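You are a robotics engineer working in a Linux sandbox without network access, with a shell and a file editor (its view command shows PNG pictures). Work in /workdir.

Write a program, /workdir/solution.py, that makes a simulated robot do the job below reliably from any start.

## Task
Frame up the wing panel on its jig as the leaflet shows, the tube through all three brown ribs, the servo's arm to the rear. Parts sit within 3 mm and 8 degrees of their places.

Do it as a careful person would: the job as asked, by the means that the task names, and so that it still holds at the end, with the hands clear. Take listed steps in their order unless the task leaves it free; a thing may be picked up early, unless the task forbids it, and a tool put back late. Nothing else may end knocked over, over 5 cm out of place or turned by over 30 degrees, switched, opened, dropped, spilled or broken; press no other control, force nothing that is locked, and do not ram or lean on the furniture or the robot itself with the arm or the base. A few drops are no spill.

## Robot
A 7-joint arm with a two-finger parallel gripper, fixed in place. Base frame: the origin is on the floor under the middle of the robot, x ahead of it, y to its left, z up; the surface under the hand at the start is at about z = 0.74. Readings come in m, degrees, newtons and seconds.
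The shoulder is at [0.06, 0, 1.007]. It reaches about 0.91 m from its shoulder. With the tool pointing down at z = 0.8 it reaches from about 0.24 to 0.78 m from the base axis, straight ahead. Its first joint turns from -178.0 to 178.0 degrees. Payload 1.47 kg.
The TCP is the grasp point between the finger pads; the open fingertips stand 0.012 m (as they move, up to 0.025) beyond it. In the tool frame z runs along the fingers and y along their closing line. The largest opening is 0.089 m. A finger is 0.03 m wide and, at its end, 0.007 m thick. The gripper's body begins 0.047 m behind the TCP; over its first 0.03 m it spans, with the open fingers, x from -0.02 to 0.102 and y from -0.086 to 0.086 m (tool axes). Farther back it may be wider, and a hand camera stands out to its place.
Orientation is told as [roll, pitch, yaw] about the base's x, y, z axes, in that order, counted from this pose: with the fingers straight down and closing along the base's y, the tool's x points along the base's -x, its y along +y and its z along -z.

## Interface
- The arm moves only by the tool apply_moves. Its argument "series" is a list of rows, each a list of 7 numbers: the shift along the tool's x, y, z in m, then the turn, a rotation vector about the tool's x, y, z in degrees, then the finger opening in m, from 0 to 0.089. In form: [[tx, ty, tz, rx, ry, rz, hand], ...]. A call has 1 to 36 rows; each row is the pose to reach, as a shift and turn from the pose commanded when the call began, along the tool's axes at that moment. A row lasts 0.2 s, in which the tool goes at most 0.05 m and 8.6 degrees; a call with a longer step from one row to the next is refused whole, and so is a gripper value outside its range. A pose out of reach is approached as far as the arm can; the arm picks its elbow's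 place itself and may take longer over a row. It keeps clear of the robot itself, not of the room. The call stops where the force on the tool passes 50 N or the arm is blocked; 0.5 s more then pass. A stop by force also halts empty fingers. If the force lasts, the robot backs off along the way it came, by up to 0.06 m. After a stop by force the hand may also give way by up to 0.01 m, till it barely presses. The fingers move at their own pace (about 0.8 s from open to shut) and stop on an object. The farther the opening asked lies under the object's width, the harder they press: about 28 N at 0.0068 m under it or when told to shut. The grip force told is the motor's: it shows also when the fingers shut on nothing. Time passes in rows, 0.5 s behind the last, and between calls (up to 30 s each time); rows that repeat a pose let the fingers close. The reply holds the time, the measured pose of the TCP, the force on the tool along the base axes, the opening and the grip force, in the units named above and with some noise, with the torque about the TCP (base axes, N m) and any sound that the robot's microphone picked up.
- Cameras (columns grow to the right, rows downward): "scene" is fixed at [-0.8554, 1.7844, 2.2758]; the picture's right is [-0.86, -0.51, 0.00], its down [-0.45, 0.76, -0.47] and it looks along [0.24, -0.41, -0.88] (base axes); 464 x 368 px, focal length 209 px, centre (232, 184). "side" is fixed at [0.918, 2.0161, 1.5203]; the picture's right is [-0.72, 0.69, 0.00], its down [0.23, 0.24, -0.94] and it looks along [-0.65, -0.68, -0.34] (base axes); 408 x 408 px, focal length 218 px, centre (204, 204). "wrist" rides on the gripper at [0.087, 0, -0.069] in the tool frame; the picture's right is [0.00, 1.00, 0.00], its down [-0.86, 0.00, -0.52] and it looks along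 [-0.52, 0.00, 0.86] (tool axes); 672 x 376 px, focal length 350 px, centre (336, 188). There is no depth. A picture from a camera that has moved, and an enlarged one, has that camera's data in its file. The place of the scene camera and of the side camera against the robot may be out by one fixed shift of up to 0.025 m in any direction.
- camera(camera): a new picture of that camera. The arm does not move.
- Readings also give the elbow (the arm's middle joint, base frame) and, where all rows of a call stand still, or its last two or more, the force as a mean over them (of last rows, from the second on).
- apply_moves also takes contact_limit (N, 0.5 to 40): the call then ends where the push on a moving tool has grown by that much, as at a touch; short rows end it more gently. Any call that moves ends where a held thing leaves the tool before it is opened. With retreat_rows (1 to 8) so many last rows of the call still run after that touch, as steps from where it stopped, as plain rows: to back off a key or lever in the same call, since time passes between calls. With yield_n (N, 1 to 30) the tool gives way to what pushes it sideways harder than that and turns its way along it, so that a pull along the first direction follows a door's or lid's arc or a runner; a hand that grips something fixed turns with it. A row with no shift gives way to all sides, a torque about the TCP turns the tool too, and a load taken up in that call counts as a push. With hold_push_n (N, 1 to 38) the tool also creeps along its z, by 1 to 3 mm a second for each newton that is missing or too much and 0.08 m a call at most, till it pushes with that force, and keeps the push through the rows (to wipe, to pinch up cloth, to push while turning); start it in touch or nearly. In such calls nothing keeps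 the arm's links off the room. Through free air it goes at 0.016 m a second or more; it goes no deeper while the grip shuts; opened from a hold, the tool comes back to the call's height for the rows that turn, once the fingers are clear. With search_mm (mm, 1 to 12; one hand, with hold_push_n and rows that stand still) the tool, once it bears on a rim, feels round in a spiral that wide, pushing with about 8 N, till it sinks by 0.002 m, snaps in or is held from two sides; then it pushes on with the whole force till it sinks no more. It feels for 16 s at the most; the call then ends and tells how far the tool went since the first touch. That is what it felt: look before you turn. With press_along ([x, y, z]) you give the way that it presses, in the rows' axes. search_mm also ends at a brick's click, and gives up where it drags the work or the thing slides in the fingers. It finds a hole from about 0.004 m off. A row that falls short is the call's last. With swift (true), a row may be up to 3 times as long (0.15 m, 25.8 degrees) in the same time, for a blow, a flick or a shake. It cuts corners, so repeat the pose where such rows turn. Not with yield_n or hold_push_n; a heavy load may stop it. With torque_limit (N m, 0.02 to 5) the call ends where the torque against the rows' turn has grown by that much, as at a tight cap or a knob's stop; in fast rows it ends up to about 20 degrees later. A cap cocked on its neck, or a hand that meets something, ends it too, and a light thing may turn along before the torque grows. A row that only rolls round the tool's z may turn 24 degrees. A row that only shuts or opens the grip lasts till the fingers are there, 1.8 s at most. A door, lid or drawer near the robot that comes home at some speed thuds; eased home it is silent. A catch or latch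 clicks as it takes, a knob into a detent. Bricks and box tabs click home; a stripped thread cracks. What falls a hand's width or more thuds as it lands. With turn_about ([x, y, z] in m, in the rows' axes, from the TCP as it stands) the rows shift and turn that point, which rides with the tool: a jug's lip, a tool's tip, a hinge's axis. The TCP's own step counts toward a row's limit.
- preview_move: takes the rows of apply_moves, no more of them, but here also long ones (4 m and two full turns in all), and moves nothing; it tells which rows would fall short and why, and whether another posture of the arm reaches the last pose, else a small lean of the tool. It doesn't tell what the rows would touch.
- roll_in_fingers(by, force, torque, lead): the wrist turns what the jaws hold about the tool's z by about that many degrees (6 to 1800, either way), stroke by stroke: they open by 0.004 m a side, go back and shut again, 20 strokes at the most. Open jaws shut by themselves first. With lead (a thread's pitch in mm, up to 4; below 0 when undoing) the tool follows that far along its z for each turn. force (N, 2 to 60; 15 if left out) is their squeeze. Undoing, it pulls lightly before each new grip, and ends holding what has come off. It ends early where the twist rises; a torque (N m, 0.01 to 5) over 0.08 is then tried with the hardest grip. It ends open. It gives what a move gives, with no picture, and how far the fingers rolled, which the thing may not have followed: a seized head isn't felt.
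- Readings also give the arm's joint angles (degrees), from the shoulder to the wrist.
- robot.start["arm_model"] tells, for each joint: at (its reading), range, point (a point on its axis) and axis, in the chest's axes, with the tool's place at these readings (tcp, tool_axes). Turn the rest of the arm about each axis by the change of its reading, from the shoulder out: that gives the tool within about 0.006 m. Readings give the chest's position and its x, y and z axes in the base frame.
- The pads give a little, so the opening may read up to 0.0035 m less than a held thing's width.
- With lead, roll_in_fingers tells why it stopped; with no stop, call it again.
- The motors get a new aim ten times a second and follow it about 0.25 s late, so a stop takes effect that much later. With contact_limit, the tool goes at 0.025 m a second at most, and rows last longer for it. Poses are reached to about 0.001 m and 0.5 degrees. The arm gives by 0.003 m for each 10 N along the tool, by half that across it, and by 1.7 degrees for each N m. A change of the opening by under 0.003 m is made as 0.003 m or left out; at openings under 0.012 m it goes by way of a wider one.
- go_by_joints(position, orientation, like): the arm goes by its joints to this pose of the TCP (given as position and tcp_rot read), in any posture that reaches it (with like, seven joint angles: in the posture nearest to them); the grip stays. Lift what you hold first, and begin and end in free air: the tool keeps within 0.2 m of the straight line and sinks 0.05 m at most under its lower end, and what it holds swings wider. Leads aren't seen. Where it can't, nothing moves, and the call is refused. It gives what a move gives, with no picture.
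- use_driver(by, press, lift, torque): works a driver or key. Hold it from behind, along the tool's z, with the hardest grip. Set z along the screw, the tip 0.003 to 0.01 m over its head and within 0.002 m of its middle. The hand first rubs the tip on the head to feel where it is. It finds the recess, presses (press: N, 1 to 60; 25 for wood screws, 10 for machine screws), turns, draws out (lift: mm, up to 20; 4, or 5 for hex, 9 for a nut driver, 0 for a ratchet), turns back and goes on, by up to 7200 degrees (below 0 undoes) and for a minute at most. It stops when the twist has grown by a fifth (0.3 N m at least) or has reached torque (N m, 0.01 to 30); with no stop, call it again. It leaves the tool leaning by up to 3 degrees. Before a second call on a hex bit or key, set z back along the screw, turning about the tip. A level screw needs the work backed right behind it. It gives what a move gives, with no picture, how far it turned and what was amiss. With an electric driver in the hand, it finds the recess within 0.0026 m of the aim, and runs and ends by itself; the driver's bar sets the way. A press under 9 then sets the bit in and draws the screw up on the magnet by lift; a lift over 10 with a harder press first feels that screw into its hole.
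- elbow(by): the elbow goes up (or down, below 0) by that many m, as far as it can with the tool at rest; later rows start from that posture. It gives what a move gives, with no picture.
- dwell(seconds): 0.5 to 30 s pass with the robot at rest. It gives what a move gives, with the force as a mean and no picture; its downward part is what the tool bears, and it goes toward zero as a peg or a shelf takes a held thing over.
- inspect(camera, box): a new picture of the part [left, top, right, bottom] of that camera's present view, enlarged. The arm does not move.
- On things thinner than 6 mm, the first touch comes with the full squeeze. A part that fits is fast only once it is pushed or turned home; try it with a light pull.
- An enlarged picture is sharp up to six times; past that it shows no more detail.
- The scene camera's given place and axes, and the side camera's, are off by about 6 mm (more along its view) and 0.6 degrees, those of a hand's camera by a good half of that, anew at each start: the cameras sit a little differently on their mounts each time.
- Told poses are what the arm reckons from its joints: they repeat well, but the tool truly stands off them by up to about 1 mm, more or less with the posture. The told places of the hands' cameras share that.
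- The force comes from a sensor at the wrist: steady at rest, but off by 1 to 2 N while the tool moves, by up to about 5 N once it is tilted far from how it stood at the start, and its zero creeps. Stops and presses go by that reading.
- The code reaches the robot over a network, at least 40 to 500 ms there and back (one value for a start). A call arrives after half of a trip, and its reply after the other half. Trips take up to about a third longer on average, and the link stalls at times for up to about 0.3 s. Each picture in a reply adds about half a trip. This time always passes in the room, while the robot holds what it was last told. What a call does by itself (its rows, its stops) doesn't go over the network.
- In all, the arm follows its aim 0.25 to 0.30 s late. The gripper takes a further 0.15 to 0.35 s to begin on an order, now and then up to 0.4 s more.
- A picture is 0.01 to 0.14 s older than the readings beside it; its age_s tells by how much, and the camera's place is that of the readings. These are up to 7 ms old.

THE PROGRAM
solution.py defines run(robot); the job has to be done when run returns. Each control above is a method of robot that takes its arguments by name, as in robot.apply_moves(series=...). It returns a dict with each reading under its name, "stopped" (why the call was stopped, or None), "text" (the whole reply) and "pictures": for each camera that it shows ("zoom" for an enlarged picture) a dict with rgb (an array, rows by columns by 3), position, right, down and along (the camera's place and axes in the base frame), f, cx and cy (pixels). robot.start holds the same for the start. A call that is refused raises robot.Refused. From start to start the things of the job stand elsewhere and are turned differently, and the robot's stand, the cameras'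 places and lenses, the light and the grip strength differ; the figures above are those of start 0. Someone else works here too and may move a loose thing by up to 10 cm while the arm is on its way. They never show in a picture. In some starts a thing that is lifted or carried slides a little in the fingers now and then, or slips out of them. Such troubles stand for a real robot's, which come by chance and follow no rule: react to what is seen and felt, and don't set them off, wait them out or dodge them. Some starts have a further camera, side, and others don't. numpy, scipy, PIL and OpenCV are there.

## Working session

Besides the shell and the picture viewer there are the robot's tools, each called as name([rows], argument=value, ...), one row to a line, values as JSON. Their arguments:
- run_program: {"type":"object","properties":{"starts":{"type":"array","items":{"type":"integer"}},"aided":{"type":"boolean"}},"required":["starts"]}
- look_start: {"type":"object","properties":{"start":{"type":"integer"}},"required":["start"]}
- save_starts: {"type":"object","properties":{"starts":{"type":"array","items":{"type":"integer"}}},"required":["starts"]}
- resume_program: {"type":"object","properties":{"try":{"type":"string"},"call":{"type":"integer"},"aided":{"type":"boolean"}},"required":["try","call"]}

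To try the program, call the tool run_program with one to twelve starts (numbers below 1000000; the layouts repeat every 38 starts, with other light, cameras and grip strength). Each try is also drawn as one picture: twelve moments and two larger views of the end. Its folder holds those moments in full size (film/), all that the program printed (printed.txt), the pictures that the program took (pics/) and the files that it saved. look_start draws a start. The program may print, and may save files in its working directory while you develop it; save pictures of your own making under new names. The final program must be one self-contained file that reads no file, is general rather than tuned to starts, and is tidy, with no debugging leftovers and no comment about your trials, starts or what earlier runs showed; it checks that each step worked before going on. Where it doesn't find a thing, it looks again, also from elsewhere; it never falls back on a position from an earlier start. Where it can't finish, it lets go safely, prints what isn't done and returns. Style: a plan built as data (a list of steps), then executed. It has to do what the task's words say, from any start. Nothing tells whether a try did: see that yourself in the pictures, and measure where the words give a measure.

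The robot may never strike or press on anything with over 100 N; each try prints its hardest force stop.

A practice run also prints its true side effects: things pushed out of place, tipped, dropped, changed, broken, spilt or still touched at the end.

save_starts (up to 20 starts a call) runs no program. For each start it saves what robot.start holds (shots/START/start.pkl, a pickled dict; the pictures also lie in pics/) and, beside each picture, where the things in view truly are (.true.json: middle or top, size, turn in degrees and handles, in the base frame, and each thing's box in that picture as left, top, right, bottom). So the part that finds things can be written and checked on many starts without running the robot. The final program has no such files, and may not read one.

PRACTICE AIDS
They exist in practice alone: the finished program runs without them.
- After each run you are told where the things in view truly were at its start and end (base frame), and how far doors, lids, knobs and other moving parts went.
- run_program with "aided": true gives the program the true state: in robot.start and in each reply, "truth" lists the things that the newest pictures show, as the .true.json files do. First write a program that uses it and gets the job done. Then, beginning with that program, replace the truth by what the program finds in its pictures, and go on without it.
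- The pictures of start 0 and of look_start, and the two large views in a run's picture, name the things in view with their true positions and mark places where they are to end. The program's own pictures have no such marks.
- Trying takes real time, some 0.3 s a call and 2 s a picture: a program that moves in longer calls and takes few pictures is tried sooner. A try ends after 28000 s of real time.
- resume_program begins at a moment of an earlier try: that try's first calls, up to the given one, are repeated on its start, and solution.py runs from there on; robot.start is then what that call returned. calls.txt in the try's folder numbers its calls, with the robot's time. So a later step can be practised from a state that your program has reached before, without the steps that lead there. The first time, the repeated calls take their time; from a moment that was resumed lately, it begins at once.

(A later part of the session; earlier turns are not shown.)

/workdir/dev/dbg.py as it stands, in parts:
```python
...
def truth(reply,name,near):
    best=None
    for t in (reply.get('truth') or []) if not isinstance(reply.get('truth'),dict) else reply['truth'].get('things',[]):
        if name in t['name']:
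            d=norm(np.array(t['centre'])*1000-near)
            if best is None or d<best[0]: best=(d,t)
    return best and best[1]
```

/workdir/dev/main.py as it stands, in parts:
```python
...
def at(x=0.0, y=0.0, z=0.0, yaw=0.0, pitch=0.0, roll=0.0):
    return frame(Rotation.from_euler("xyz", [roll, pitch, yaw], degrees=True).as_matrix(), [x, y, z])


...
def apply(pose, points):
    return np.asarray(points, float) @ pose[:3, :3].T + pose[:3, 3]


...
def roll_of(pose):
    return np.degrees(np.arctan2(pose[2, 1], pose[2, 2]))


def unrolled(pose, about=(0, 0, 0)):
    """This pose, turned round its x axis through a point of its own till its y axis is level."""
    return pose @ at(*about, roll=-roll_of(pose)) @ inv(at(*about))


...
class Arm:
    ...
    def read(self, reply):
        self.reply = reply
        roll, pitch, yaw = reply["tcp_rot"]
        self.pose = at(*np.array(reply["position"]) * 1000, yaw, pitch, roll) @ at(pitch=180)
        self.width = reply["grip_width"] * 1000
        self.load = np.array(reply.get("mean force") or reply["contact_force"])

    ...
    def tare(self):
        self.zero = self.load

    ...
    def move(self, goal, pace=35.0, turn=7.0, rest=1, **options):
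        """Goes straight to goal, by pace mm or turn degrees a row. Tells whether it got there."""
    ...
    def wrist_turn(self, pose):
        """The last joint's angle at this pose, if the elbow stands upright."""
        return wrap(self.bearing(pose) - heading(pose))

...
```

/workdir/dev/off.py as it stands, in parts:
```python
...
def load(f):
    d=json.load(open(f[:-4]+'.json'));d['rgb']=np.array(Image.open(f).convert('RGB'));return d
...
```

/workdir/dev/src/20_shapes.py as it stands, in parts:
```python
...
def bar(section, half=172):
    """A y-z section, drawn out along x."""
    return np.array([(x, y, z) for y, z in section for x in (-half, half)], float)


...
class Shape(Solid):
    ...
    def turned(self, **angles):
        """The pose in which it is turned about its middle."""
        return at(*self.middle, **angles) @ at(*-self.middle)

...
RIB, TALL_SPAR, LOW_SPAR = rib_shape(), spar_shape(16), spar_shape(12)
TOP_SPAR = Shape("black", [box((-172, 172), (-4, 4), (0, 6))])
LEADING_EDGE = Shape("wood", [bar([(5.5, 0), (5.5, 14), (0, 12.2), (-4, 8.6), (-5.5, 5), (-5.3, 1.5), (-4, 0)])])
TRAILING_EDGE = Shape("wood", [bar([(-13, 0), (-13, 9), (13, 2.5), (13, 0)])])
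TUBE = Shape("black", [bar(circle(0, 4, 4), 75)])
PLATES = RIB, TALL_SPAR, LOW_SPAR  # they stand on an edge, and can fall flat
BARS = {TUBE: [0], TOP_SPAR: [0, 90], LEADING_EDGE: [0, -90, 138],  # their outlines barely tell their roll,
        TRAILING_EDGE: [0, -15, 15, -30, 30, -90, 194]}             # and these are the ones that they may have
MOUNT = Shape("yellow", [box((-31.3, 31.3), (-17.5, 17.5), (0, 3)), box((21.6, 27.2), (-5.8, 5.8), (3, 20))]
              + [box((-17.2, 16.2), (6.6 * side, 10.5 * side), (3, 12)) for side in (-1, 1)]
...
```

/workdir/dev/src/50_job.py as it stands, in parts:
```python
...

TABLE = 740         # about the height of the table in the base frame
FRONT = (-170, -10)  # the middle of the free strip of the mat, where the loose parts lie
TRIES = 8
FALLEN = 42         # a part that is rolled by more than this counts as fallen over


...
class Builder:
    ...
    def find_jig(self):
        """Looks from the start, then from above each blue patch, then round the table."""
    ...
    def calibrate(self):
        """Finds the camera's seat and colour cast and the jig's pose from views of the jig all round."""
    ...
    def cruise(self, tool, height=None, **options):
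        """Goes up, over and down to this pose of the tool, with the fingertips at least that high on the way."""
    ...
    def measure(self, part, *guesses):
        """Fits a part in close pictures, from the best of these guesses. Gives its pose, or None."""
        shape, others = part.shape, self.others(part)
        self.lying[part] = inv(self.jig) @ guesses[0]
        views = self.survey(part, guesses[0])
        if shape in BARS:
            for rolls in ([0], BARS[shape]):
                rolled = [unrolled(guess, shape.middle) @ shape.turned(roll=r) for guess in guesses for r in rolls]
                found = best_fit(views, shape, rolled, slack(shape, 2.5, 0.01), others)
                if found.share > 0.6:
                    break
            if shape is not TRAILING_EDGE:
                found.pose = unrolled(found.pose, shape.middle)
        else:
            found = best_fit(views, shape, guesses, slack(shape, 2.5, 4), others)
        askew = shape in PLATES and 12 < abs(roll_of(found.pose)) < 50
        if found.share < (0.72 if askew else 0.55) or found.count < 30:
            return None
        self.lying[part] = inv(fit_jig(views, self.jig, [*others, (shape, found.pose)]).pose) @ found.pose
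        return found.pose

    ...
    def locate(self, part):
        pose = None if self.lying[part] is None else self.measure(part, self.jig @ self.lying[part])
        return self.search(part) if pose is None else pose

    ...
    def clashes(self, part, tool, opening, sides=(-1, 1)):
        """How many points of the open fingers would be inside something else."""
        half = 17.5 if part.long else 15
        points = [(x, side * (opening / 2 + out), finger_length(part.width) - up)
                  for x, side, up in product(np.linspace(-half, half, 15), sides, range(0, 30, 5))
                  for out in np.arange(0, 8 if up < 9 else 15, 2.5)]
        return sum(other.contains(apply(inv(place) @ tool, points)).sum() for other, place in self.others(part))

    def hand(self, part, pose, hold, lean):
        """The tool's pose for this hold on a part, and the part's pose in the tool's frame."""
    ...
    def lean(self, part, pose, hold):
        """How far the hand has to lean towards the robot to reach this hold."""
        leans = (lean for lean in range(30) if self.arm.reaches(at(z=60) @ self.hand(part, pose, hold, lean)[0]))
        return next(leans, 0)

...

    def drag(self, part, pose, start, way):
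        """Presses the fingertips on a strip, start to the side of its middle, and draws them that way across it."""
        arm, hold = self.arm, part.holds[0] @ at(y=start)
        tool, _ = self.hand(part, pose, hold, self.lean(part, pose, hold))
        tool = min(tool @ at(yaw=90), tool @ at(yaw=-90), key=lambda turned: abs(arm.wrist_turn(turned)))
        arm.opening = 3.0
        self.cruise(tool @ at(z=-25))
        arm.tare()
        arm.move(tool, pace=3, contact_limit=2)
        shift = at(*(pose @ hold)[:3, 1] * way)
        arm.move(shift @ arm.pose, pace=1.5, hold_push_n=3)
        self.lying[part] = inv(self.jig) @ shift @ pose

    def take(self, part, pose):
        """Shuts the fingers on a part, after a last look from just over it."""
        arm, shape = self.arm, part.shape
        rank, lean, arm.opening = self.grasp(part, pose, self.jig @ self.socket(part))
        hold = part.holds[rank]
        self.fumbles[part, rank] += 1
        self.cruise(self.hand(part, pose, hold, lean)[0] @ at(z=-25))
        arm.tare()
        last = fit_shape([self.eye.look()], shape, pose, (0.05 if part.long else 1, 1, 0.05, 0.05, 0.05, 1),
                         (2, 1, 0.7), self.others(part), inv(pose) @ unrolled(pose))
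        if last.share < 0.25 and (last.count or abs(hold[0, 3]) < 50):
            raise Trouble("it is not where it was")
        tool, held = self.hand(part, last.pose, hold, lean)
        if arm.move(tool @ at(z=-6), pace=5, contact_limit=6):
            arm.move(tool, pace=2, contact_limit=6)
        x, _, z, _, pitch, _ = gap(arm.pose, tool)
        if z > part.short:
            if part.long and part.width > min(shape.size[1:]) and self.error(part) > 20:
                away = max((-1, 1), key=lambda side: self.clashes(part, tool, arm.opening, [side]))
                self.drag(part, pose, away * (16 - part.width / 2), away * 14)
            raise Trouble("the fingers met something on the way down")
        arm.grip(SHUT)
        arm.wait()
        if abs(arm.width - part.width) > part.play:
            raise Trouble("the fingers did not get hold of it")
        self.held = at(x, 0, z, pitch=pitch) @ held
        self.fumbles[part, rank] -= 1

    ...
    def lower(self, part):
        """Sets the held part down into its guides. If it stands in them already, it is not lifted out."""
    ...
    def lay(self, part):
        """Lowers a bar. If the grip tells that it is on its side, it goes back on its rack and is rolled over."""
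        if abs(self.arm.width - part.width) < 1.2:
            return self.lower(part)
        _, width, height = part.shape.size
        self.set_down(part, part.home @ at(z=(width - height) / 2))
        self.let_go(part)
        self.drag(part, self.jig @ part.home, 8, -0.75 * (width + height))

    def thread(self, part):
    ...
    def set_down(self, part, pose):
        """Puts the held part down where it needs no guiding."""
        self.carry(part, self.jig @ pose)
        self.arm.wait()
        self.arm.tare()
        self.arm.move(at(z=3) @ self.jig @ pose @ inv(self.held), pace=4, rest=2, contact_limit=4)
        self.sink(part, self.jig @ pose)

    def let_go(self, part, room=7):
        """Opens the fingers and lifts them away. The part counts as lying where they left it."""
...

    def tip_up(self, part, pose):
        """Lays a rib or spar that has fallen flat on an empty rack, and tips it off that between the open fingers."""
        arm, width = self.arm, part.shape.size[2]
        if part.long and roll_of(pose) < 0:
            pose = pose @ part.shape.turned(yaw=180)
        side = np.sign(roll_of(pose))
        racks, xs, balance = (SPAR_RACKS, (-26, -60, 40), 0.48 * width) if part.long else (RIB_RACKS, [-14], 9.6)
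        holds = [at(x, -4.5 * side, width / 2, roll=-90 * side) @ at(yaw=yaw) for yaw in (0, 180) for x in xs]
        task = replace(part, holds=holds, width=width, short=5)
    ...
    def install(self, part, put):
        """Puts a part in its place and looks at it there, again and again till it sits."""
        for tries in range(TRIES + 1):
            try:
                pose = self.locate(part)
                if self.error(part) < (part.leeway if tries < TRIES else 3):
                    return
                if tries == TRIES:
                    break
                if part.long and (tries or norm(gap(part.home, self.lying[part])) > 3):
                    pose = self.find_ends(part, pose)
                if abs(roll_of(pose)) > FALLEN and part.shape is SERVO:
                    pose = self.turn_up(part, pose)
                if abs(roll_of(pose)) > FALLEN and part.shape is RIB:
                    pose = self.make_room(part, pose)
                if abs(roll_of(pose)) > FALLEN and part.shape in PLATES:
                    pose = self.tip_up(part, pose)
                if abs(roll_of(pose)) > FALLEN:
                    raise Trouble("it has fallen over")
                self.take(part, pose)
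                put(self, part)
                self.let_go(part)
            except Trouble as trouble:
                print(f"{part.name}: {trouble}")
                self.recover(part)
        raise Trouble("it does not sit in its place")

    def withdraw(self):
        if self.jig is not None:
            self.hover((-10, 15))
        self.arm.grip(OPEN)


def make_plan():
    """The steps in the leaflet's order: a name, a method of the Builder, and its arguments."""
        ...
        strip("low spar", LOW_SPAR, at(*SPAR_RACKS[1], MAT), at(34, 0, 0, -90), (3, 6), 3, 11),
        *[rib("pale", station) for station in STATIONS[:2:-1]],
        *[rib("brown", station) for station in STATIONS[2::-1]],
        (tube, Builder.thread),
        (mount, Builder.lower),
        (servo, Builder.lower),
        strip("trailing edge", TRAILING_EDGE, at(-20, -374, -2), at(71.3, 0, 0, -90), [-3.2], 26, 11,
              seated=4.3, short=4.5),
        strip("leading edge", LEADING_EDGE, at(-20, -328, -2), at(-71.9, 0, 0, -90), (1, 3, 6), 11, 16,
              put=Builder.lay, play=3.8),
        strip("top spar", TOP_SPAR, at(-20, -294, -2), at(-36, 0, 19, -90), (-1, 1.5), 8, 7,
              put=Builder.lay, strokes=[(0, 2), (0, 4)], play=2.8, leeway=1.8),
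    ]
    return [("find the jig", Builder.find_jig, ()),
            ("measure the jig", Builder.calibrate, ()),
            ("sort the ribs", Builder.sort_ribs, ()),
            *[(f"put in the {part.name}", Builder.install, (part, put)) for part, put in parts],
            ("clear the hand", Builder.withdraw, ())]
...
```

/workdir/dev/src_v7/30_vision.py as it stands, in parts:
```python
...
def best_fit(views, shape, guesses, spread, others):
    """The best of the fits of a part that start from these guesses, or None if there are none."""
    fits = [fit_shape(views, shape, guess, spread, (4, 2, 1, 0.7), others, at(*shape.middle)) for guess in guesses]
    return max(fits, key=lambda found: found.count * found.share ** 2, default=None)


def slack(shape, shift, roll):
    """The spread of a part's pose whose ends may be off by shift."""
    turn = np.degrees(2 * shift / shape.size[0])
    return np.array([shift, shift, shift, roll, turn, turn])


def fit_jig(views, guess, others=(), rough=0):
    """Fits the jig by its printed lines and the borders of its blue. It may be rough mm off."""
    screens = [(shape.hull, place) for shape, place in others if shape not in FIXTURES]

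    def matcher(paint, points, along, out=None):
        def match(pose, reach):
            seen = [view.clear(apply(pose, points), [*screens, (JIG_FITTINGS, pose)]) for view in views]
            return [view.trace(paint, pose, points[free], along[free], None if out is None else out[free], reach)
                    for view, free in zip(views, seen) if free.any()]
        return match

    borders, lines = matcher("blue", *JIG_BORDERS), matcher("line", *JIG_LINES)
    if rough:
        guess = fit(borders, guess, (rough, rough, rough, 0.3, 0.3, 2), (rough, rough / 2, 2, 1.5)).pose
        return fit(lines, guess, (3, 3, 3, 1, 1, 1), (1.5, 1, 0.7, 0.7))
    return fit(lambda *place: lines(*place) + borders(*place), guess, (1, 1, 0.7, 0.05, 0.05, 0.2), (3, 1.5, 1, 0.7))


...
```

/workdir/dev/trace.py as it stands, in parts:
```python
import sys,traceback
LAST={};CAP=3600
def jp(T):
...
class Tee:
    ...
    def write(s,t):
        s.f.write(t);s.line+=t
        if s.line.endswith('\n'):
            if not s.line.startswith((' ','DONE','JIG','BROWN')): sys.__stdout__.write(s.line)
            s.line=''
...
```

```bash
cd /workdir/runs; grep -v "^    *\(tips\|part\)" 044_start0/log.txt | cut -c1-190 | head -90
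```

```text
mode 2 /workdir/runs/044_start0
JIG [518.84 -90.68 761.49  -0.     0.12  -0.01] [ 0.86  2.19 -5.21  0.02  0.01  0.09] [0.92 1.   1.1 ]
   fit[measure] n14 0.96 367 [ 0.17  0.4   0.25  0.   -0.07  0.03] T-m [ 1.   0.3 -1.3] yaw 0.0 tilt 0
   AT trailing edge t 44 err 384.5 [ -19.92 -373.53   -1.84    0.     -0.07    0.02] 
   GRASP [-20.    0.   -3.2] yaw 0 (0, 37)
   fit[take] n15 1.00 132 [ 0.   -0.25  0.01  0.01  0.01 -0.04] T-m [ 1.   0.5 -1.3] yaw 0.0 tilt 0
   fit[sight] n16 1.00 72 [-0.   -0.32 -0.   -0.    0.   -0.11] T-m [ 0.6 -0.2 -0.5] yaw -90.0 tilt 0
   jig[sight] 0.98 284 [ 0.15  0.26 -0.02  0.01 -0.06 -0.05]
   SINK 3.2
   fit[measure] n20 0.86 218 [ 0.92 -1.3   0.93 -0.    0.54  0.01] T-m [ 1.   1.5 -1.8] yaw -90.0 tilt 0
   AT trailing edge t 97 err 1.7 [ 70.31  -0.92   1.01   0.12   0.6  -90.09] [ 0.92 -0.99  1.01  0.12  0.59 -0.09]
DONE trailing edge t 97 real 157
OK trailing edge
TRUE trailing edge [71.16  0.69  3.67] -90.0 0
   fit[measure] n25 0.97 228 [ 0.4   0.28  0.18 -0.   -0.1   0.06] T-m [ 0.8  0.4 -0.7] yaw 0.0 tilt 0
   AT leading edge t 106 err 332.1 [ -19.56 -327.99   -1.63   -0.02   -0.07    0.02] 
TRUE leading edge [ -17.8  -315.32    2.47] 0.0 90
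   fit[measure] n30 0.43 116 [-1.6  -6.76 -7.43  0.   -0.58  0.17] T-m [3.5 0.2 4.7] yaw 0.0 tilt 90
   fit[measure] n30 0.43 116 [-1.6  -6.76 -7.43  0.   -0.58  0.17] T-m [3.5 0.2 4.7] yaw 0.0 tilt 90
   fit[measure] n30 0.99 264 [-0.06  1.89 -6.71  0.   -0.01 -0.06] T-m [ 1.9  0.1 -0.8] yaw 0.0 tilt 90
   fit[measure] n30 0.46 115 [ 0.9   2.53  5.81 -0.    0.01  0.01] T-m [ 0.9 -0.8 -0.1] yaw 0.0 tilt 90
   AT leading edge t 128 err 320.1 [ -19.65 -315.79   -3.28   -0.03   -0.12    0.01] 
   fit[measure] n38 0.69 190 [-1.37 -0.12 -6.45 -0.    0.04 -0.01] T-m [3.2 0.2 5.6] yaw 0.0 tilt 90
   fit[measure] n38 0.69 190 [-7.29 -0.12 -6.45 -0.    0.03 -0.01] T-m [3.2 0.2 5.6] yaw 0.0 tilt 90
   fit[measure] n38 0.64 180 [-0.   -0.12 -6.45 -0.    0.02 -0.01] T-m [7.9 0.2 5.6] yaw 0.0 tilt 90
   fit[measure] n38 0.66 174 [-6.59 -0.12 -6.47 -0.    0.01 -0.02] T-m [-3.5  0.2  5.6] yaw 0.0 tilt 90
   fit[measure] n38 0.61 177 [-0.01 -0.12 -6.46 -0.    0.04 -0.01] T-m [13.9  0.2  5.6] yaw 0.0 tilt 90
   fit[measure] n38 0.66 164 [-4.69 -0.12 -6.47 -0.    0.   -0.02] T-m [-11.4   0.2   5.6] yaw 0.0 tilt 90
   fit[measure] n38 0.60 180 [-0.   -0.11 -6.45 -0.    0.01 -0.01] T-m [19.9  0.2  5.6] yaw 0.0 tilt 90
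   GRASP [-20.   0.   6.] yaw 0 (0, 16)
   fit[take] n39 0.18 25 [-0.    0.6   0.   -0.    0.    1.24] T-m [ 3.2 -0.4  5.6] yaw 0.0 tilt 90
leading edge: it is not where it was
   fit[measure] n43 0.69 181 [-0.03  0.2  -0.49 -0.   -0.13  0.06] T-m [3.4 0.2 6. ] yaw 0.0 tilt 90
   AT leading edge t 159 err 320.2 [ -21.23 -315.99  -10.13   -0.04   -0.17    0.02] 
   fit[measure] n51 0.69 184 [ 0.27 -0.11  0.14 -0.    0.1  -0.07] T-m [3.1 0.3 5.8] yaw 0.0 tilt 90
   fit[measure] n51 0.67 173 [-4.42 -0.11  0.14 -0.    0.09 -0.08] T-m [1.8 0.3 5.8] yaw 0.0 tilt 90
   fit[measure] n51 0.64 174 [-0.01 -0.1   0.14 -0.    0.08 -0.08] T-m [9.4 0.3 5.8] yaw 0.0 tilt 90
   fit[measure] n51 0.66 166 [-3.5  -0.12  0.12 -0.    0.08 -0.08] T-m [-5.1  0.3  5.8] yaw 0.0 tilt 90
   fit[measure] n51 0.61 172 [-0.01 -0.09  0.16 -0.    0.1  -0.07] T-m [15.4  0.3  5.8] yaw 0.0 tilt 90
   fit[measure] n51 0.65 155 [-3.61 -0.12  0.1  -0.    0.07 -0.08] T-m [-11.    0.3   5.9] yaw 0.0 tilt 90
   fit[measure] n51 0.58 169 [-0.01 -0.08  0.15 -0.    0.09 -0.08] T-m [21.4  0.3  5.9] yaw 0.0 tilt 90
   GRASP [20.  0.  6.] yaw 0 (0, 16)
   fit[take] n52 0.20 30 [ 0.   -0.48  0.   -0.   -0.    1.35] T-m [3.1 0.8 5.8] yaw 0.0 tilt 90
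leading edge: it is not where it was
   fit[measure] n56 0.68 181 [-0.54  0.2  -0.36 -0.   -0.08  0.08] T-m [3.6 0.2 5.9] yaw 0.0 tilt 90
   AT leading edge t 189 err 319.8 [ -21.42 -315.68  -10.21    0.     -0.12    0.03] 
   fit[measure] n64 0.70 185 [ 0.23 -0.07  0.4  -0.   -0.14 -0.07] T-m [3.4 0.3 5.5] yaw 0.0 tilt 90
   fit[measure] n64 0.68 180 [-4.87 -0.07  0.38 -0.   -0.15 -0.08] T-m [2.5 0.3 5.5] yaw 0.0 tilt 90
   fit[measure] n64 0.63 173 [ 0.02 -0.06  0.37 -0.   -0.14 -0.07] T-m [9.6 0.3 5.6] yaw 0.0 tilt 90
   fit[measure] n64 0.67 166 [-3.97 -0.08  0.41 -0.   -0.13 -0.07] T-m [-4.4  0.3  5.5] yaw 0.0 tilt 90
   fit[measure] n64 0.62 173 [ 0.02 -0.05  0.37 -0.   -0.15 -0.07] T-m [15.6  0.3  5.6] yaw 0.0 tilt 90
   fit[measure] n64 0.66 160 [-3.74 -0.09  0.43 -0.   -0.13 -0.07] T-m [-10.7   0.3   5.5] yaw 0.0 tilt 90
   fit[measure] n64 0.59 174 [ 0.02 -0.04  0.35 -0.   -0.14 -0.07] T-m [21.6  0.3  5.6] yaw 0.0 tilt 90
   GRASP [-60.   0.   6.] yaw 0 (0, 16)
   fit[take] n65 0.24 33 [-0.    1.27  0.   -0.    0.    1.38] T-m [ 3.4 -1.   5.5] yaw 0.0 tilt 90
leading edge: it is not where it was
   fit[measure] n69 0.69 183 [ 0.07  0.07 -0.57 -0.    0.36  0.02] T-m [3.3 0.2 6.1] yaw 0.0 tilt 90
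   AT leading edge t 219 err 320.0 [ -21.   -315.77  -10.34   -0.03    0.14   -0.03] 
   fit[measure] n77 0.69 184 [-0.2   0.03 -0.14 -0.   -0.15  0.  ] T-m [3.5 0.2 6.2] yaw 0.0 tilt 90
   fit[measure] n77 0.69 179 [-4.97  0.03 -0.15 -0.   -0.17 -0.01] T-m [2.3 0.2 6.2] yaw 0.0 tilt 90
   fit[measure] n77 0.63 172 [ 0.02  0.03 -0.17 -0.   -0.16 -0.  ] T-m [9.3 0.2 6.2] yaw 0.0 tilt 90
   fit[measure] n77 0.66 165 [-4.05  0.03 -0.14 -0.   -0.16 -0.01] T-m [-4.7  0.2  6.2] yaw 0.0 tilt 90
   fit[measure] n77 0.61 173 [ 0.02  0.03 -0.18 -0.   -0.15 -0.  ] T-m [15.3  0.2  6.2] yaw 0.0 tilt 90
   fit[measure] n77 0.65 155 [-3.64  0.03 -0.1  -0.   -0.16 -0.01] T-m [-11.1   0.1   6.2] yaw 0.0 tilt 90
   fit[measure] n77 0.59 173 [ 0.02  0.03 -0.2  -0.   -0.17 -0.  ] T-m [21.3  0.2  6.2] yaw 0.0 tilt 90
   GRASP [60.  0.  6.] yaw 0 (0, 16)
   fit[take] n78 0.46 68 [ 0.    1.34  0.   -0.    0.   -0.07] T-m [ 3.5 -1.2  6.2] yaw 0.0 tilt 90
   SINK -5.3
   fit[measure] n82 0.50 129 [ 2.5  -0.92  0.41  0.    0.23  0.1 ] T-m [ 0.7  3.3 -2.9] yaw 0.0 tilt 90
   fit[measure] n82 0.50 129 [ 2.5  -0.92  0.41  0.    0.23  0.1 ] T-m [ 0.7  3.3 -2.9] yaw 0.0 tilt 90
   fit[measure] n82 1.00 261 [ 1.93  1.32  2.02  0.   -0.21 -0.19] T-m [ 1.3  0.4 -1.2] yaw 0.0 tilt 90
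   fit[measure] n82 0.51 131 [ 1.35 -4.46  4.29 -0.    0.28 -0.06] T-m [1.8 2.  3.6] yaw 0.0 tilt 90
   AT leading edge t 284 err 349.2 [ -18.04 -345.     -2.55   -0.02   -0.15    0.19] 
   fit[measure] n90 0.71 198 [-1.8  -0.35 -7.01 -0.    0.08  0.05] T-m [3.1 0.8 5.8] yaw 0.0 tilt 90
   fit[measure] n90 0.72 200 [-7.47 -0.34 -7.02 -0.    0.07  0.05] T-m [2.7 0.8 5.8] yaw 0.0 tilt 90
   fit[measure] n90 0.71 196 [ 4.16 -0.34 -7.01 -0.    0.08  0.05] T-m [3.1 0.8 5.8] yaw 0.0 tilt 90
   fit[measure] n90 0.69 182 [-6.41 -0.34 -7.03 -0.    0.06  0.04] T-m [-4.3  0.7  5.8] yaw 0.0 tilt 90
   fit[measure] n90 0.64 187 [-0.02 -0.35 -7.   -0.    0.07  0.04] T-m [13.3  0.8  5.8] yaw 0.0 tilt 90
   fit[measure] n90 0.69 177 [-6.31 -0.33 -7.03 -0.    0.05  0.04] T-m [-10.4   0.7   5.8] yaw 0.0 tilt 90
   fit[measure] n90 0.62 190 [-0.02 -0.35 -7.   -0.    0.07  0.04] T-m [19.3  0.8  5.8] yaw 0.0 tilt 90
   GRASP [-20.   0.   1.] yaw 0 (0, 22)
   fit[take] n91 0.18 23 [-0.    0.54  0.   -0.    0.    1.54] T-m [2.7 0.2 5.8] yaw 0.0 tilt 90
leading edge: it is not where it was
   fit[measure] n95 0.71 180 [-0.36  0.64 -1.04 -0.    0.12  0.  ] T-m [2.8 0.5 6.1] yaw 0.0 tilt 90
   AT leading edge t 315 err 349.5 [ -19.11 -345.29  -10.23   -0.01    0.08    0.29] 
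   fit[measure] n103 0.71 183 [-0.33 -0.14  0.02 -0.   -0.08 -0.06] T-m [3.1 0.6 6.1] yaw 0.0 tilt 90
   fit[measure] n103 0.69 173 [-3.66 -0.14  0.02 -0.   -0.1  -0.06] T-m [0.4 0.6 6.1] yaw 0.0 tilt 90
   fit[measure] n103 0.65 173 [ 0.01 -0.14  0.   -0.   -0.1  -0.06] T-m [8.8 0.6 6.1] yaw 0.0 tilt 90
   fit[measure] n103 0.68 165 [-3.38 -0.15  0.03 -0.   -0.11 -0.06] T-m [-5.8  0.6  6.1] yaw 0.0 tilt 90
   fit[measure] n103 0.63 173 [ 0.01 -0.13  0.01 -0.   -0.09 -0.06] T-m [14.8  0.6  6.1] yaw 0.0 tilt 90
```

```bash
cd /workdir/runs; for d in $(ls -d 0[23]*_start* 04[0-3]*_start*); do f=$d/log.txt; [ -f $f ] || f=$d/printed.txt; m=$(grep -h -E "^[a-z].*: " $f | grep -v "^mode" | cut -c1-60 | sort | uniq -c | awk '{$1=$1};1' | tr '\n' ';'); echo "$d $m"; done | awk 'NF>1' | cut -c1-260 | tail -70; ls -d 0[23]*_start* 04[0-3]*_start* | wc -l; python3 - <<'E'
import pickle,glob
f=glob.glob('/workdir/shots/*/start.pkl')[0]
print(pickle.load(open(f,'rb'))['arm_model']['range'])
E
```

```text
020_start39 1 trailing edge: it is not between the fingers;3 trailing edge: the fingers did not get hold of it;
020_start41 1 tall spar: it is not between the fingers;1 tube: it does not go through the ribs;
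020_start45 1 trailing edge: the arm did not get through (out of reach);
020_start46 1 trailing edge: the fingers did not get hold of it;
020_start50 1 trailing edge: the fingers did not get hold of it;
020_start54 3 trailing edge: the fingers did not get hold of it;
020_start55 1 low spar: it is not between the fingers;
020_start56 1 trailing edge: it is not between the fingers;1 trailing edge: the arm did not get through (out of reach);
020_start61 1 pale rib at 40 mm: it is not between the fingers;2 trailing edge: the fingers did not get hold of it;
022_start51 1 chest axes: [[1.0, 0.0, 0.0001], [0.0, 1.0, 0.0], [-0.0001,;1 chest axes: [[1.0, 0.0, 0.0], [0.0, 1.0, 0.0], [0.0, 0.0, 1.;1 chest position: [-0.0, -0.0, 1.0069];1 chest position: [-0.0001, -0.0, 1.0069];1 elbow: [0.231, 0.0543, 1.2452];1 elbow: 
023_start40 1 chest axes: [[1.0, 0.0, 0.0], [0.0, 1.0, 0.0], [0.0, 0.0, 1.;1 chest axes: [[1.0, 0.0001, 0.0], [-0.0001, 1.0, 0.0], [0.0,;2 chest position: [-0.0001, 0.0001, 1.0069];1 elbow: [0.2649, 0.0131, 1.223];1 elbow: [0.2671, 0.01, 1.2198];2 joints allow
024_start61 1 low spar: it is not between the fingers;
025_start9 1 servo: it does not go into its place;
026_start105 2 leading edge: the arm did not get through (out of reach);
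026_start108 5 leading edge: the arm did not get through (out of reach);
026_start111 1 brown rib at 80 mm: it does not go into its place;1 low spar: it is not between the fingers;
026_start41 4 tall spar: it has fallen over;1 tall spar: it is not between the fingers;
026_start8 2 pale rib at -120 mm: it does not go into its place;1 pale rib at -80 mm: it does not go into its place;
026_start95 1 trailing edge: it is not between the fingers;
026_start99 1 pale rib at 0 mm: it is not between the fingers;4 pale rib at 0 mm: the fingers met something on the way down;
027_start0 3 pale rib at -120 mm: it does not go into its place;5 pale rib at -160 mm: it is not between the fingers;1 pale rib at -160 mm: the fingers did not get hold of it;2 tall spar: it is not between the fingers;4 tall spar: the fingers met something on 
027_start10 1 low spar: it does not go into its place;1 low spar: it is not between the fingers;1 low spar: the fingers met something on the way down;1 tall spar: it is not between the fingers;5 tall spar: the fingers met something on the way down;
028_start0 1 tall spar: it is not between the fingers;2 tall spar: the fingers met something on the way down;
028_start10 1 tall spar: it has fallen over;2 tall spar: the fingers met something on the way down;
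028_start201 1 low spar: it is not between the fingers;1 servo mount: it is not between the fingers;1 servo mount: the fingers met something on the way down;
028_start41 1 pale rib at -120 mm: it is not between the fingers;3 pale rib at -120 mm: the fingers met something on the way do;
028_start55 1 tube: it does not go through the ribs;
028_start6 1 tall spar: it has fallen over;
028_start8 1 pale rib at -80 mm: it does not go into its place;
028_start99 1 low spar: it does not go into its place;1 servo mount: it is not between the fingers;5 servo mount: it is not to be seen;1 tube: it does not go through the ribs;
029_start10 4 tall spar: it does not go into its place;
029_start61 1 tube: it does not go through the ribs;
029_start99 1 servo mount: it is not between the fingers;1 servo: it does not go into its place;
030_start306 1 tall spar: it is not between the fingers;1 tube: it is not between the fingers;
030_start307 2 top spar: the fingers met something on the way down;
030_start308 1 pale rib at -40 mm: it is not between the fingers;
030_start310 2 servo mount: it is not between the fingers;
030_start311 5 top spar: it is not where it was;
030_start312 1 tall spar: it is not between the fingers;1 trailing edge: it is not between the fingers;
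031_start318 1 pale rib at -120 mm: it is not between the fingers;2 pale rib at -120 mm: the fingers did not get hold of it;1 pale rib at -120 mm: the fingers met something on the way do;
031_start319 1 low spar: it is not between the fingers;1 servo: it is not between the fingers;1 tall spar: it is not between the fingers;
031_start324 5 top spar: it has fallen over;1 top spar: it is not between the fingers;
031_start325 1 pale rib at 0 mm: the arm did not get through (out of reach);
031_start328 1 leading edge: it is not between the fingers;1 servo: it is not between the fingers;
032_start325 1 chest axes: [[1.0, -0.0001, 0.0], [0.0001, 1.0, 0.0], [0.0,;2 chest axes: [[1.0, 0.0, 0.0], [0.0, 1.0, 0.0], [0.0, 0.0, 1.;3 chest position: [0.0, 0.0, 1.0072];1 contact_force: [0.3, 0.0, 0.2];1 contact_force: [0.4, 0.0, -0.1];1 contact_force: [
033_start318 1 tall spar: it is not between the fingers;
033_start325 1 pale rib at -160 mm: it is not between the fingers;1 pale rib at 0 mm: the arm did not get through (out of reach);
035_start324 1 top spar: it is not between the fingers;5 top spar: the fingers did not get hold of it;
040_start332 2 servo: it did not stay as it was put down;
040_start334 1 tube: it does not go through the ribs;
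040_start336 1 tube: it does not go through the ribs;
040_start338 1 servo mount: it is not where it was;
041_start341 2 servo: it is not between the fingers;
041_start349 1 trailing edge: it is not between the fingers;
041_start352 1 servo mount: it is not where it was;1 tube: it does not go through the ribs;
043_start353 1 trailing edge: it is not between the fingers;1 trailing edge: it is not to be seen;1 trailing edge: the fingers did not get hold of it;
043_start355 1 servo: it is not between the fingers;
043_start360 1 brown rib at 160 mm: it is not between the fingers;1 servo mount: it does not go into its place;
043_start361 1 trailing edge: it is not between the fingers;1 tube: it does not go through the ribs;
043_start363 1 low spar: it is not between the fingers;
043_start364 2 trailing edge: it is not between the fingers;4 trailing edge: the fingers met something on the way down;
136
[[-175.0, 175.0], [-116.0, 118.0], [-175.0, 175.0], [-3.0, 181.0], [-175.0, 175.0], [-95.0, 178.0], [-175.0, 175.0]]
```

```bash
cd /workdir/dev; python3 - <<'E'
p='src/50_job.py';s=open(p).read()
def rep(a,b):
    global s
    assert s.count(a)==1,a
    s=s.replace(a,b)
rep('''        if shape in BARS:
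            for rolls in ([0], BARS[shape]):
                rolled = [unrolled(guess, shape.middle) @ shape.turned(roll=r) for guess in guesses for r in rolls]
                found = best_fit(views, shape, rolled, slack(shape, 2.5, 0.01), others)
                if found.share > 0.6:
                    break
            if shape is not TRAILING_EDGE:
                found.pose = unrolled(found.pose, shape.middle)
        else:
            found = best_fit(views, shape, guesses, slack(shape, 2.5, 4), others)
''','''        if shape in BARS:
            found = fit_bar(views, shape, guesses, others)
        else:
            found = best_fit(views, shape, guesses, slack(shape, 2.5, 4), others)
''')
rep('arm.opening = 3.0','arm.opening = 12.0')
rep('''        """Lowers a bar. If the grip tells that it is on its side, it goes back on its rack and is rolled over."""
        if abs(self.arm.width - part.width) < 1.2:
            return self.lower(part)
        _, width, height = part.shape.size
        self.set_down(part, part.home @ at(z=(width - height) / 2))
        self.let_go(part)
        self.drag(part, self.jig @ part.home, 8, -0.75 * (width + height))
''','''        """Lowers the top spar. If the grip tells that it is on its side, it is first let tip flat on its rack."""
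        if self.arm.width > 6.8:
            return self.lower(part)
        flat = at(*RAILS)
        self.set_down(part, flat @ at(0, -3, 2) @ part.shape.turned(roll=-50))
        self.lying[part], self.held = flat, None
''')
rep('''    def tip_up(self''','''    def roll_up(self, part, pose):
        """Holds the leading edge, which lies on its back, nearly upright on its rack, and lets it tip onto its base."""
        holds = [part.shape.turned(roll=90) @ at(x, 0, 4, yaw) for yaw in (180, 0) for x in (20, -20, 60, -60)]
        place = at(*RAILS, yaw=180) @ at(z=2) @ part.shape.turned(roll=-33)
        task = replace(part, holds=holds, width=14, place=place)
        self.take(task, pose)
        self.set_down(task, place)
        self.let_go(task)
        return self.locate(part)

    def tip_up(self''')
rep('''                if abs(roll_of(pose)) > FALLEN and part.shape is RIB:
''','''                if roll_of(pose) < -FALLEN and part.shape is LEADING_EDGE:
                    pose = self.roll_up(part, pose)
                if abs(roll_of(pose)) > FALLEN and part.shape is RIB:
''')
rep('''at(-71.9, 0, 0, -90), (1, 3, 6), 11, 16,
              put=Builder.lay, play=3.8),''','''at(-71.9, 0, 0, -90), (1, 3, 6), 11, 16),''')
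rep('''TABLE = 740         # about the height of the table in the base frame
FRONT = (-170, -10)  # the middle of the free strip of the mat, where the loose parts lie
TRIES = 8
FALLEN = 42         # a part''','''TABLE = 740              # about the height of the table in the base frame
FRONT = (-170, -10)      # the middle of the free strip of the mat, where the loose parts lie
RAILS = (-20, -364, -2)  # the spot on the strips' rack that is the first to come free
TRIES = 8
FALLEN = 42              # a part''')
open(p,'w').write(s)
p='src/20_shapes.py';s=open(p).read()
rep('''BARS = {TUBE: [0], TOP_SPAR: [0, 90], LEADING_EDGE: [0, -90, 138],  # their outlines barely tell their roll,
        TRAILING_EDGE: [0, -15, 15, -30, 30, -90, 194]}             # and these are the ones that they may have
''','''BARS = {TUBE: [], TOP_SPAR: [90], LEADING_EDGE: [-90, 125],  # their outlines barely tell their roll;
        TRAILING_EDGE: [-15, 15, -30, 30]}                   # they lie level or at one of these
''')
open(p,'w').write(s)
p='src/30_vision.py';s=open(p).read()
rep('''def fit_jig(''','''def fit_bar(views, shape, guesses, others):
    """Fits a bar as lying level, unless it fits clearly better at another of its rolls."""
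    guesses, spread = [unrolled(guess, shape.middle) for guess in guesses], slack(shape, 2.5, 0.01)
    level = best_fit(views, shape, guesses, spread, others)
    guesses = [guess @ shape.turned(roll=roll) for guess in guesses for roll in BARS[shape] if level.share < 0.8]
    rolled = best_fit(views, shape, guesses, spread, others)
    if rolled is None or rolled.share < (level.share + 0.15 if level.share >= 0.55 else 0.55):
        return level
    return replace(rolled, pose=unrolled(rolled.pose, shape.middle)) if shape is TOP_SPAR else rolled


def fit_jig(''')
open(p,'w').write(s)
E
grep -n "lay\b" -r src | head; grep -v "^    *\(tips\|part\)" ../runs/044_start2/log.txt | cut -c1-170 | head -70; grep -h "TRUE\|^OK\|^FAILED\|^mode" ../runs/044_start*/log.txt
```

```text
src/50_job.py:27:    play: float = 1.5    # how far the grip may differ from its width
src/50_job.py:329:        if abs(arm.width - part.width) > part.play:
src/50_job.py:422:    def lay(self, part):
src/50_job.py:626:              put=Builder.lay, strokes=[(0, 2), (0, 4)], play=2.8, leeway=1.8),
mode 0 /workdir/runs/044_start2
JIG [669.74 -87.83 761.59   0.19   0.05  -0.07] [-0.74 -0.27 -4.09  0.47 -0.23  0.03] [0.96 0.99 1.06]
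   fit[measure] n14 0.83 279 [ 1.17  0.03  1.6   0.   -0.03  0.1 ] T-m [-0.4 -2.2 -1.5] yaw 0.0 tilt 0
   AT trailing edge t 44 err 385.4 [ -18.99 -374.69   -0.79   -0.18   -0.03    0.08] 
   GRASP [-20.    0.   -3.2] yaw 0 (10, 37)
   fit[take] n15 1.00 119 [ 0.    0.02 -0.01 -0.01 -0.   -0.09] T-m [-0.4 -2.2 -1.5] yaw 0.0 tilt 0
   SINK 1.6
TRUE trailing edge [ -20.31 -346.19    2.53] 0.0 0
   fit[measure] n20 0.95 137 [-0.06  1.44  1.83  0.   -0.63  0.3 ] T-m [-0.2 -2.9 -3.5] yaw 0.0 tilt 0
   AT trailing edge t 94 err 356.0 [ -20.54 -343.9     1.19   -0.2    -0.62    0.27] 
   fit[measure] n28 0.96 141 [-0.25 -0.19 -1.23  0.    0.18 -0.05] T-m [-0.  -2.7 -2.3] yaw 0.0 tilt 0
   fit[measure] n28 0.87 124 [-2.55 -0.18 -1.24  0.    0.17 -0.04] T-m [-3.7 -2.7 -2.3] yaw 0.0 tilt 0
   fit[measure] n28 0.80 124 [-0.02 -0.18 -1.21  0.    0.18 -0.04] T-m [ 5.8 -2.7 -2.3] yaw 0.0 tilt 0
   fit[measure] n28 0.87 122 [-4.65 -0.2  -1.27  0.    0.16 -0.04] T-m [-7.6 -2.7 -2.3] yaw 0.0 tilt 0
   fit[measure] n28 0.75 123 [-0.02 -0.17 -1.19  0.    0.18 -0.05] T-m [11.8 -2.7 -2.2] yaw 0.0 tilt 0
   fit[measure] n28 0.85 112 [-1.67 -0.19 -1.28  0.    0.17 -0.04] T-m [-16.6  -2.8  -2.4] yaw 0.0 tilt 0
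   fit[measure] n28 0.71 126 [-0.02 -0.18 -1.18  0.    0.17 -0.04] T-m [17.8 -2.6 -2.2] yaw 0.0 tilt 0
   GRASP [60.   0.  -3.2] yaw 0 (21, 37)
   fit[take] n29 0.98 57 [-0.   -0.42  0.    0.   -0.   -0.21] T-m [-0.  -2.3 -2.3] yaw 0.0 tilt 0
trailing edge: the fingers met something on the way down
   fit[measure] n33 0.80 213 [ 1.69  4.7  -1.11 -0.    0.45 -0.14] T-m [-0.8 -2.4 -1.2] yaw 0.0 tilt 0
   AT trailing edge t 140 err 365.1 [ -19.15 -353.78   -0.73   -0.2    -0.01    0.11] 
   fit[measure] n41 0.76 202 [-0.01 -0.09  0.5  -0.   -0.04 -0.05] T-m [-0.8 -2.3 -1.7] yaw 0.0 tilt 0
   fit[measure] n41 0.68 174 [-0.75 -0.09  0.5  -0.   -0.05 -0.05] T-m [-6.  -2.3 -1.7] yaw 0.0 tilt 0
   fit[measure] n41 0.76 202 [ 5.98 -0.08  0.5  -0.   -0.05 -0.05] T-m [-0.8 -2.3 -1.7] yaw 0.0 tilt 0
   fit[measure] n41 0.66 167 [-2.79 -0.1   0.51 -0.   -0.06 -0.04] T-m [-10.   -2.3  -1.7] yaw 0.0 tilt 0
   fit[measure] n41 0.62 177 [ 0.01 -0.08  0.5  -0.   -0.06 -0.05] T-m [11.2 -2.3 -1.7] yaw 0.0 tilt 0
   fit[measure] n41 0.63 151 [-1.81 -0.1   0.52 -0.   -0.07 -0.05] T-m [-17.   -2.3  -1.7] yaw 0.0 tilt 0
   fit[measure] n41 0.59 173 [ 0.01 -0.07  0.48 -0.   -0.05 -0.05] T-m [17.2 -2.3 -1.7] yaw 0.0 tilt 0
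   GRASP [62.   0.  -3.2] yaw 0 (24, 31)
   fit[take] n42 0.97 116 [-0.   -0.11 -0.01 -0.01  0.01 -0.12] T-m [-0.8 -2.2 -1.7] yaw 0.0 tilt 0
   fit[sight] n43 0.98 56 [-0.    0.42  0.    0.   -0.    0.37] T-m [ 0.3 -2.1 -0.1] yaw -90.0 tilt 0
   jig[sight] 1.00 307 [ 0.36  0.12  0.12  0.01 -0.03  0.02]
   SINK 4.1
   fit[measure] n47 0.82 202 [-2.12 -3.03  4.53 -0.    2.    0.03] T-m [-0.4 -1.2 -0.7] yaw -90.0 tilt 1
   AT trailing edge t 207 err 5.9 [ 68.66   2.08   4.94   0.03   2.06 -90.02] [-2.08 -2.64  4.94  0.03  2.06 -0.02]
   fit[measure] n55 0.82 198 [-0.52 -0.11  0.23 -0.   -1.14  0.35] T-m [-0.3 -1.8 -1. ] yaw -90.0 tilt 1
   fit[measure] n55 0.82 198 [-6.49 -0.11  0.24 -0.   -1.13  0.35] T-m [-0.3 -1.7 -1. ] yaw -90.0 tilt 1
   fit[measure] n55 0.82 198 [ 5.44 -0.11  0.23 -0.   -1.14  0.35] T-m [-0.3 -1.8 -1. ] yaw -90.0 tilt 1
   fit[measure] n55 0.74 171 [-4.98 -0.07  0.38  0.   -1.13  0.36] T-m [-0.3  5.8 -0.8] yaw -90.0 tilt 1
   fit[measure] n55 0.70 184 [ 0.09 -0.18 -0.   -0.   -1.14  0.35] T-m [ -0.2 -13.2  -1.2] yaw -90.0 tilt 1
   fit[measure] n55 0.72 154 [ 1.26  0.01  0.63  0.   -1.1   0.34] T-m [-0.4 18.  -0.6] yaw -90.0 tilt 1
   fit[measure] n55 0.67 181 [ 0.1  -0.22 -0.11 -0.   -1.13  0.35] T-m [ -0.2 -19.2  -1.3] yaw -90.0 tilt 1
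   GRASP [-20.    0.   -3.2] yaw 0 (0, 37)
   fit[take] n56 1.00 138 [-0.    0.06 -0.02 -0.01  0.01 -0.13] T-m [-0.3 -1.8 -1. ] yaw -90.0 tilt 1
   SINK 2.8
   RUB caught
   fit[measure] n60 0.97 232 [-0.9  -0.67  0.11  0.   -0.12 -0.2 ] T-m [-0.5 -2.3 -1.4] yaw -90.0 tilt 0
   AT trailing edge t 295 err 1.1 [ 70.39   0.43   0.43   0.05  -0.21 -90.25] [-0.43 -0.91  0.43  0.05 -0.21 -0.25]
DONE trailing edge t 295 real 477
OK trailing edge
TRUE trailing edge [70.26 -1.08  3.47] -90.0 0
mode 2 /workdir/runs/044_start0
OK trailing edge
TRUE trailing edge [71.16  0.69  3.67] -90.0 0
TRUE leading edge [ -17.8  -315.32    2.47] 0.0 90
FAILED leading edge it does not sit in its place
TRUE leading edge [ -16.8  -347.32    2.47] 0.0 90
mode 3 /workdir/runs/044_start1
OK trailing edge
TRUE trailing edge [72.57 -1.14  3.61] -90.0 0
TRUE leading edge [ -19.11 -349.22    4.54] 0.0 0
OK leading edge
TRUE leading edge [-70.43  -1.27   6.44] -90.0 0
TRUE leading edge [ -19.14 -316.22    2.54] 0.0 90
FAILED leading edge it does not sit in its place
TRUE leading edge [ -19.13 -326.22    2.54] -1.0 90
mode 0 /workdir/runs/044_start2
TRUE trailing edge [ -20.31 -346.19    2.53] 0.0 0
OK trailing edge
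TRUE trailing edge [70.26 -1.08  3.47] -90.0 0
mode 1 /workdir/runs/044_start4
TRUE trailing edge [ -21.47 -306.97    8.23] 0.0 33
FAILED trailing edge it does not sit in its place
TRUE trailing edge [ -22.46 -294.97    1.23] 3.0 0
mode 4 /workdir/runs/044_start7
OK trailing edge
TRUE trailing edge [71.6   1.36  4.14] -90.0 0
TRUE leading edge [ -20.47 -315.62    5.34] 0.0 0
OK leading edge
TRUE leading edge [-70.41   1.39   6.87] -90.0 0
mode 5 /workdir/runs/044_start9
OK trailing edge
TRUE trailing edge [68.7   0.72  3.6 ] -90.0 0
OK leading edge
TRUE leading edge [-72.31   0.65   6.45] -90.0 0
TRUE top spar [ -21.16 -281.33    0.6 ] 1.0 0
TRUE top spar [ -21.16 -282.33    0.6 ] 0.0 0
TRUE top spar [ -21.15 -294.33    0.61] 0.0 0
TRUE top spar [ -21.15 -296.33    0.61] -1.0 0
```

```bash
cd /workdir/dev; python3 - <<'E'
p='src/50_job.py';s=open(p).read()
def rep(a,b):
    global s
    assert s.count(a)==1,a
    s=s.replace(a,b)
a=s.index('    def drag(self');b=s.index('    def take(self')
s=s[:a]+'''    def drag(self, part, pose, hold, side):
        """Presses the fingertips on a flat strip by this hold, and draws it to that side to make room for them."""
        arm, hold = self.arm, hold @ at(y=side * (16 - part.width / 2))
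        tool, _ = self.hand(part, pose, hold, self.lean(part, pose, hold))
        tool = min(tool @ at(yaw=90), tool @ at(yaw=-90), key=lambda turned: abs(arm.wrist_turn(turned)))
        arm.opening = 12.0
        self.cruise(tool @ at(z=-25))
        arm.tare()
        arm.move(tool, pace=3, contact_limit=2)
        shift = at(*(pose @ hold)[:3, 1] * side * 14)
        arm.move(shift @ arm.pose, pace=1.5, hold_push_n=3)
        self.lying[part] = inv(self.jig) @ shift @ pose

'''+s[b:]
rep('''                away = max((-1, 1), key=lambda side: self.clashes(part, tool, arm.opening, [side]))
                self.drag(part, pose, away * (16 - part.width / 2), away * 14)
''','''                away = max((-1, 1), key=lambda side: self.clashes(part, tool, arm.opening, [side]))
                self.drag(part, pose, hold, away)
''')
open(p,'w').write(s)
E
cat > t13.py <<'E'


def test(robot):
    import os,re
    plan=make_plan();steps=[a for _,_,a in plan if a]
    b=Builder(robot,[a[0] for a in steps])
    mode=MODES.get(round(robot.start['position'][0],4),int(robot.start['position'][0]*1e4)%6)
    print('mode',mode,os.getcwd())
    b.find_jig();b.calibrate()
    TE,LE,TS=steps[-3:]
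    def drag(part,pose,start,way):
        self=b;arm, hold = self.arm, part.holds[0] @ at(y=start)
        tool, _ = self.hand(part, pose, hold, self.lean(part, pose, hold))
        tool = min(tool @ at(yaw=90), tool @ at(yaw=-90), key=lambda turned: abs(arm.wrist_turn(turned)))
        arm.opening = 3.0
        self.cruise(tool @ at(z=-25))
        arm.tare()
        arm.move(tool, pace=3, contact_limit=2)
        shift = at(*(pose @ hold)[:3, 1] * way)
        arm.move(shift @ arm.pose, pace=1.5, hold_push_n=3)
        self.lying[part] = inv(self.jig) @ shift @ pose
    def tell(p):
        r=b.arm.robot.camera(camera='wrist');t=truth(r,p.name,apply(b.jig@b.lying[p],(0,0,0)))
        if t: print('TRUE',p.name,apply(inv(b.jig),np.array(t['centre'])*1000),t['yaw'],t['tilt'])
    def put(p,spot,room=7):
        b.take(p,b.locate(p));b.set_down(p,spot);b.let_go(p,room)
    def inst(s):
        try: b.install(*s);print('OK',s[0].name)
        except Trouble as t: print('FAILED',s[0].name,t)
        tell(s[0])
    if mode==0:
        p=TE[0];b.take(p,b.locate(p));b.set_down(p,at(y=14)@p.home)
        b.let_go(p,3)
        drag(p,b.jig@b.lying[p],0,15)
        b.let_go(p);tell(p);inst(TE)
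    else:
        inst(TE);p=LE[0]
        drag(p,b.locate(p),-8,19);b.let_go(p);tell(p);inst(LE)
    b.withdraw()
MODES={0.4518:5}
E
sed -i 's/CAP=3600/CAP=9000/' trace.py; ./build.sh dbg.py trace.py t13.py
```

```text
built
```

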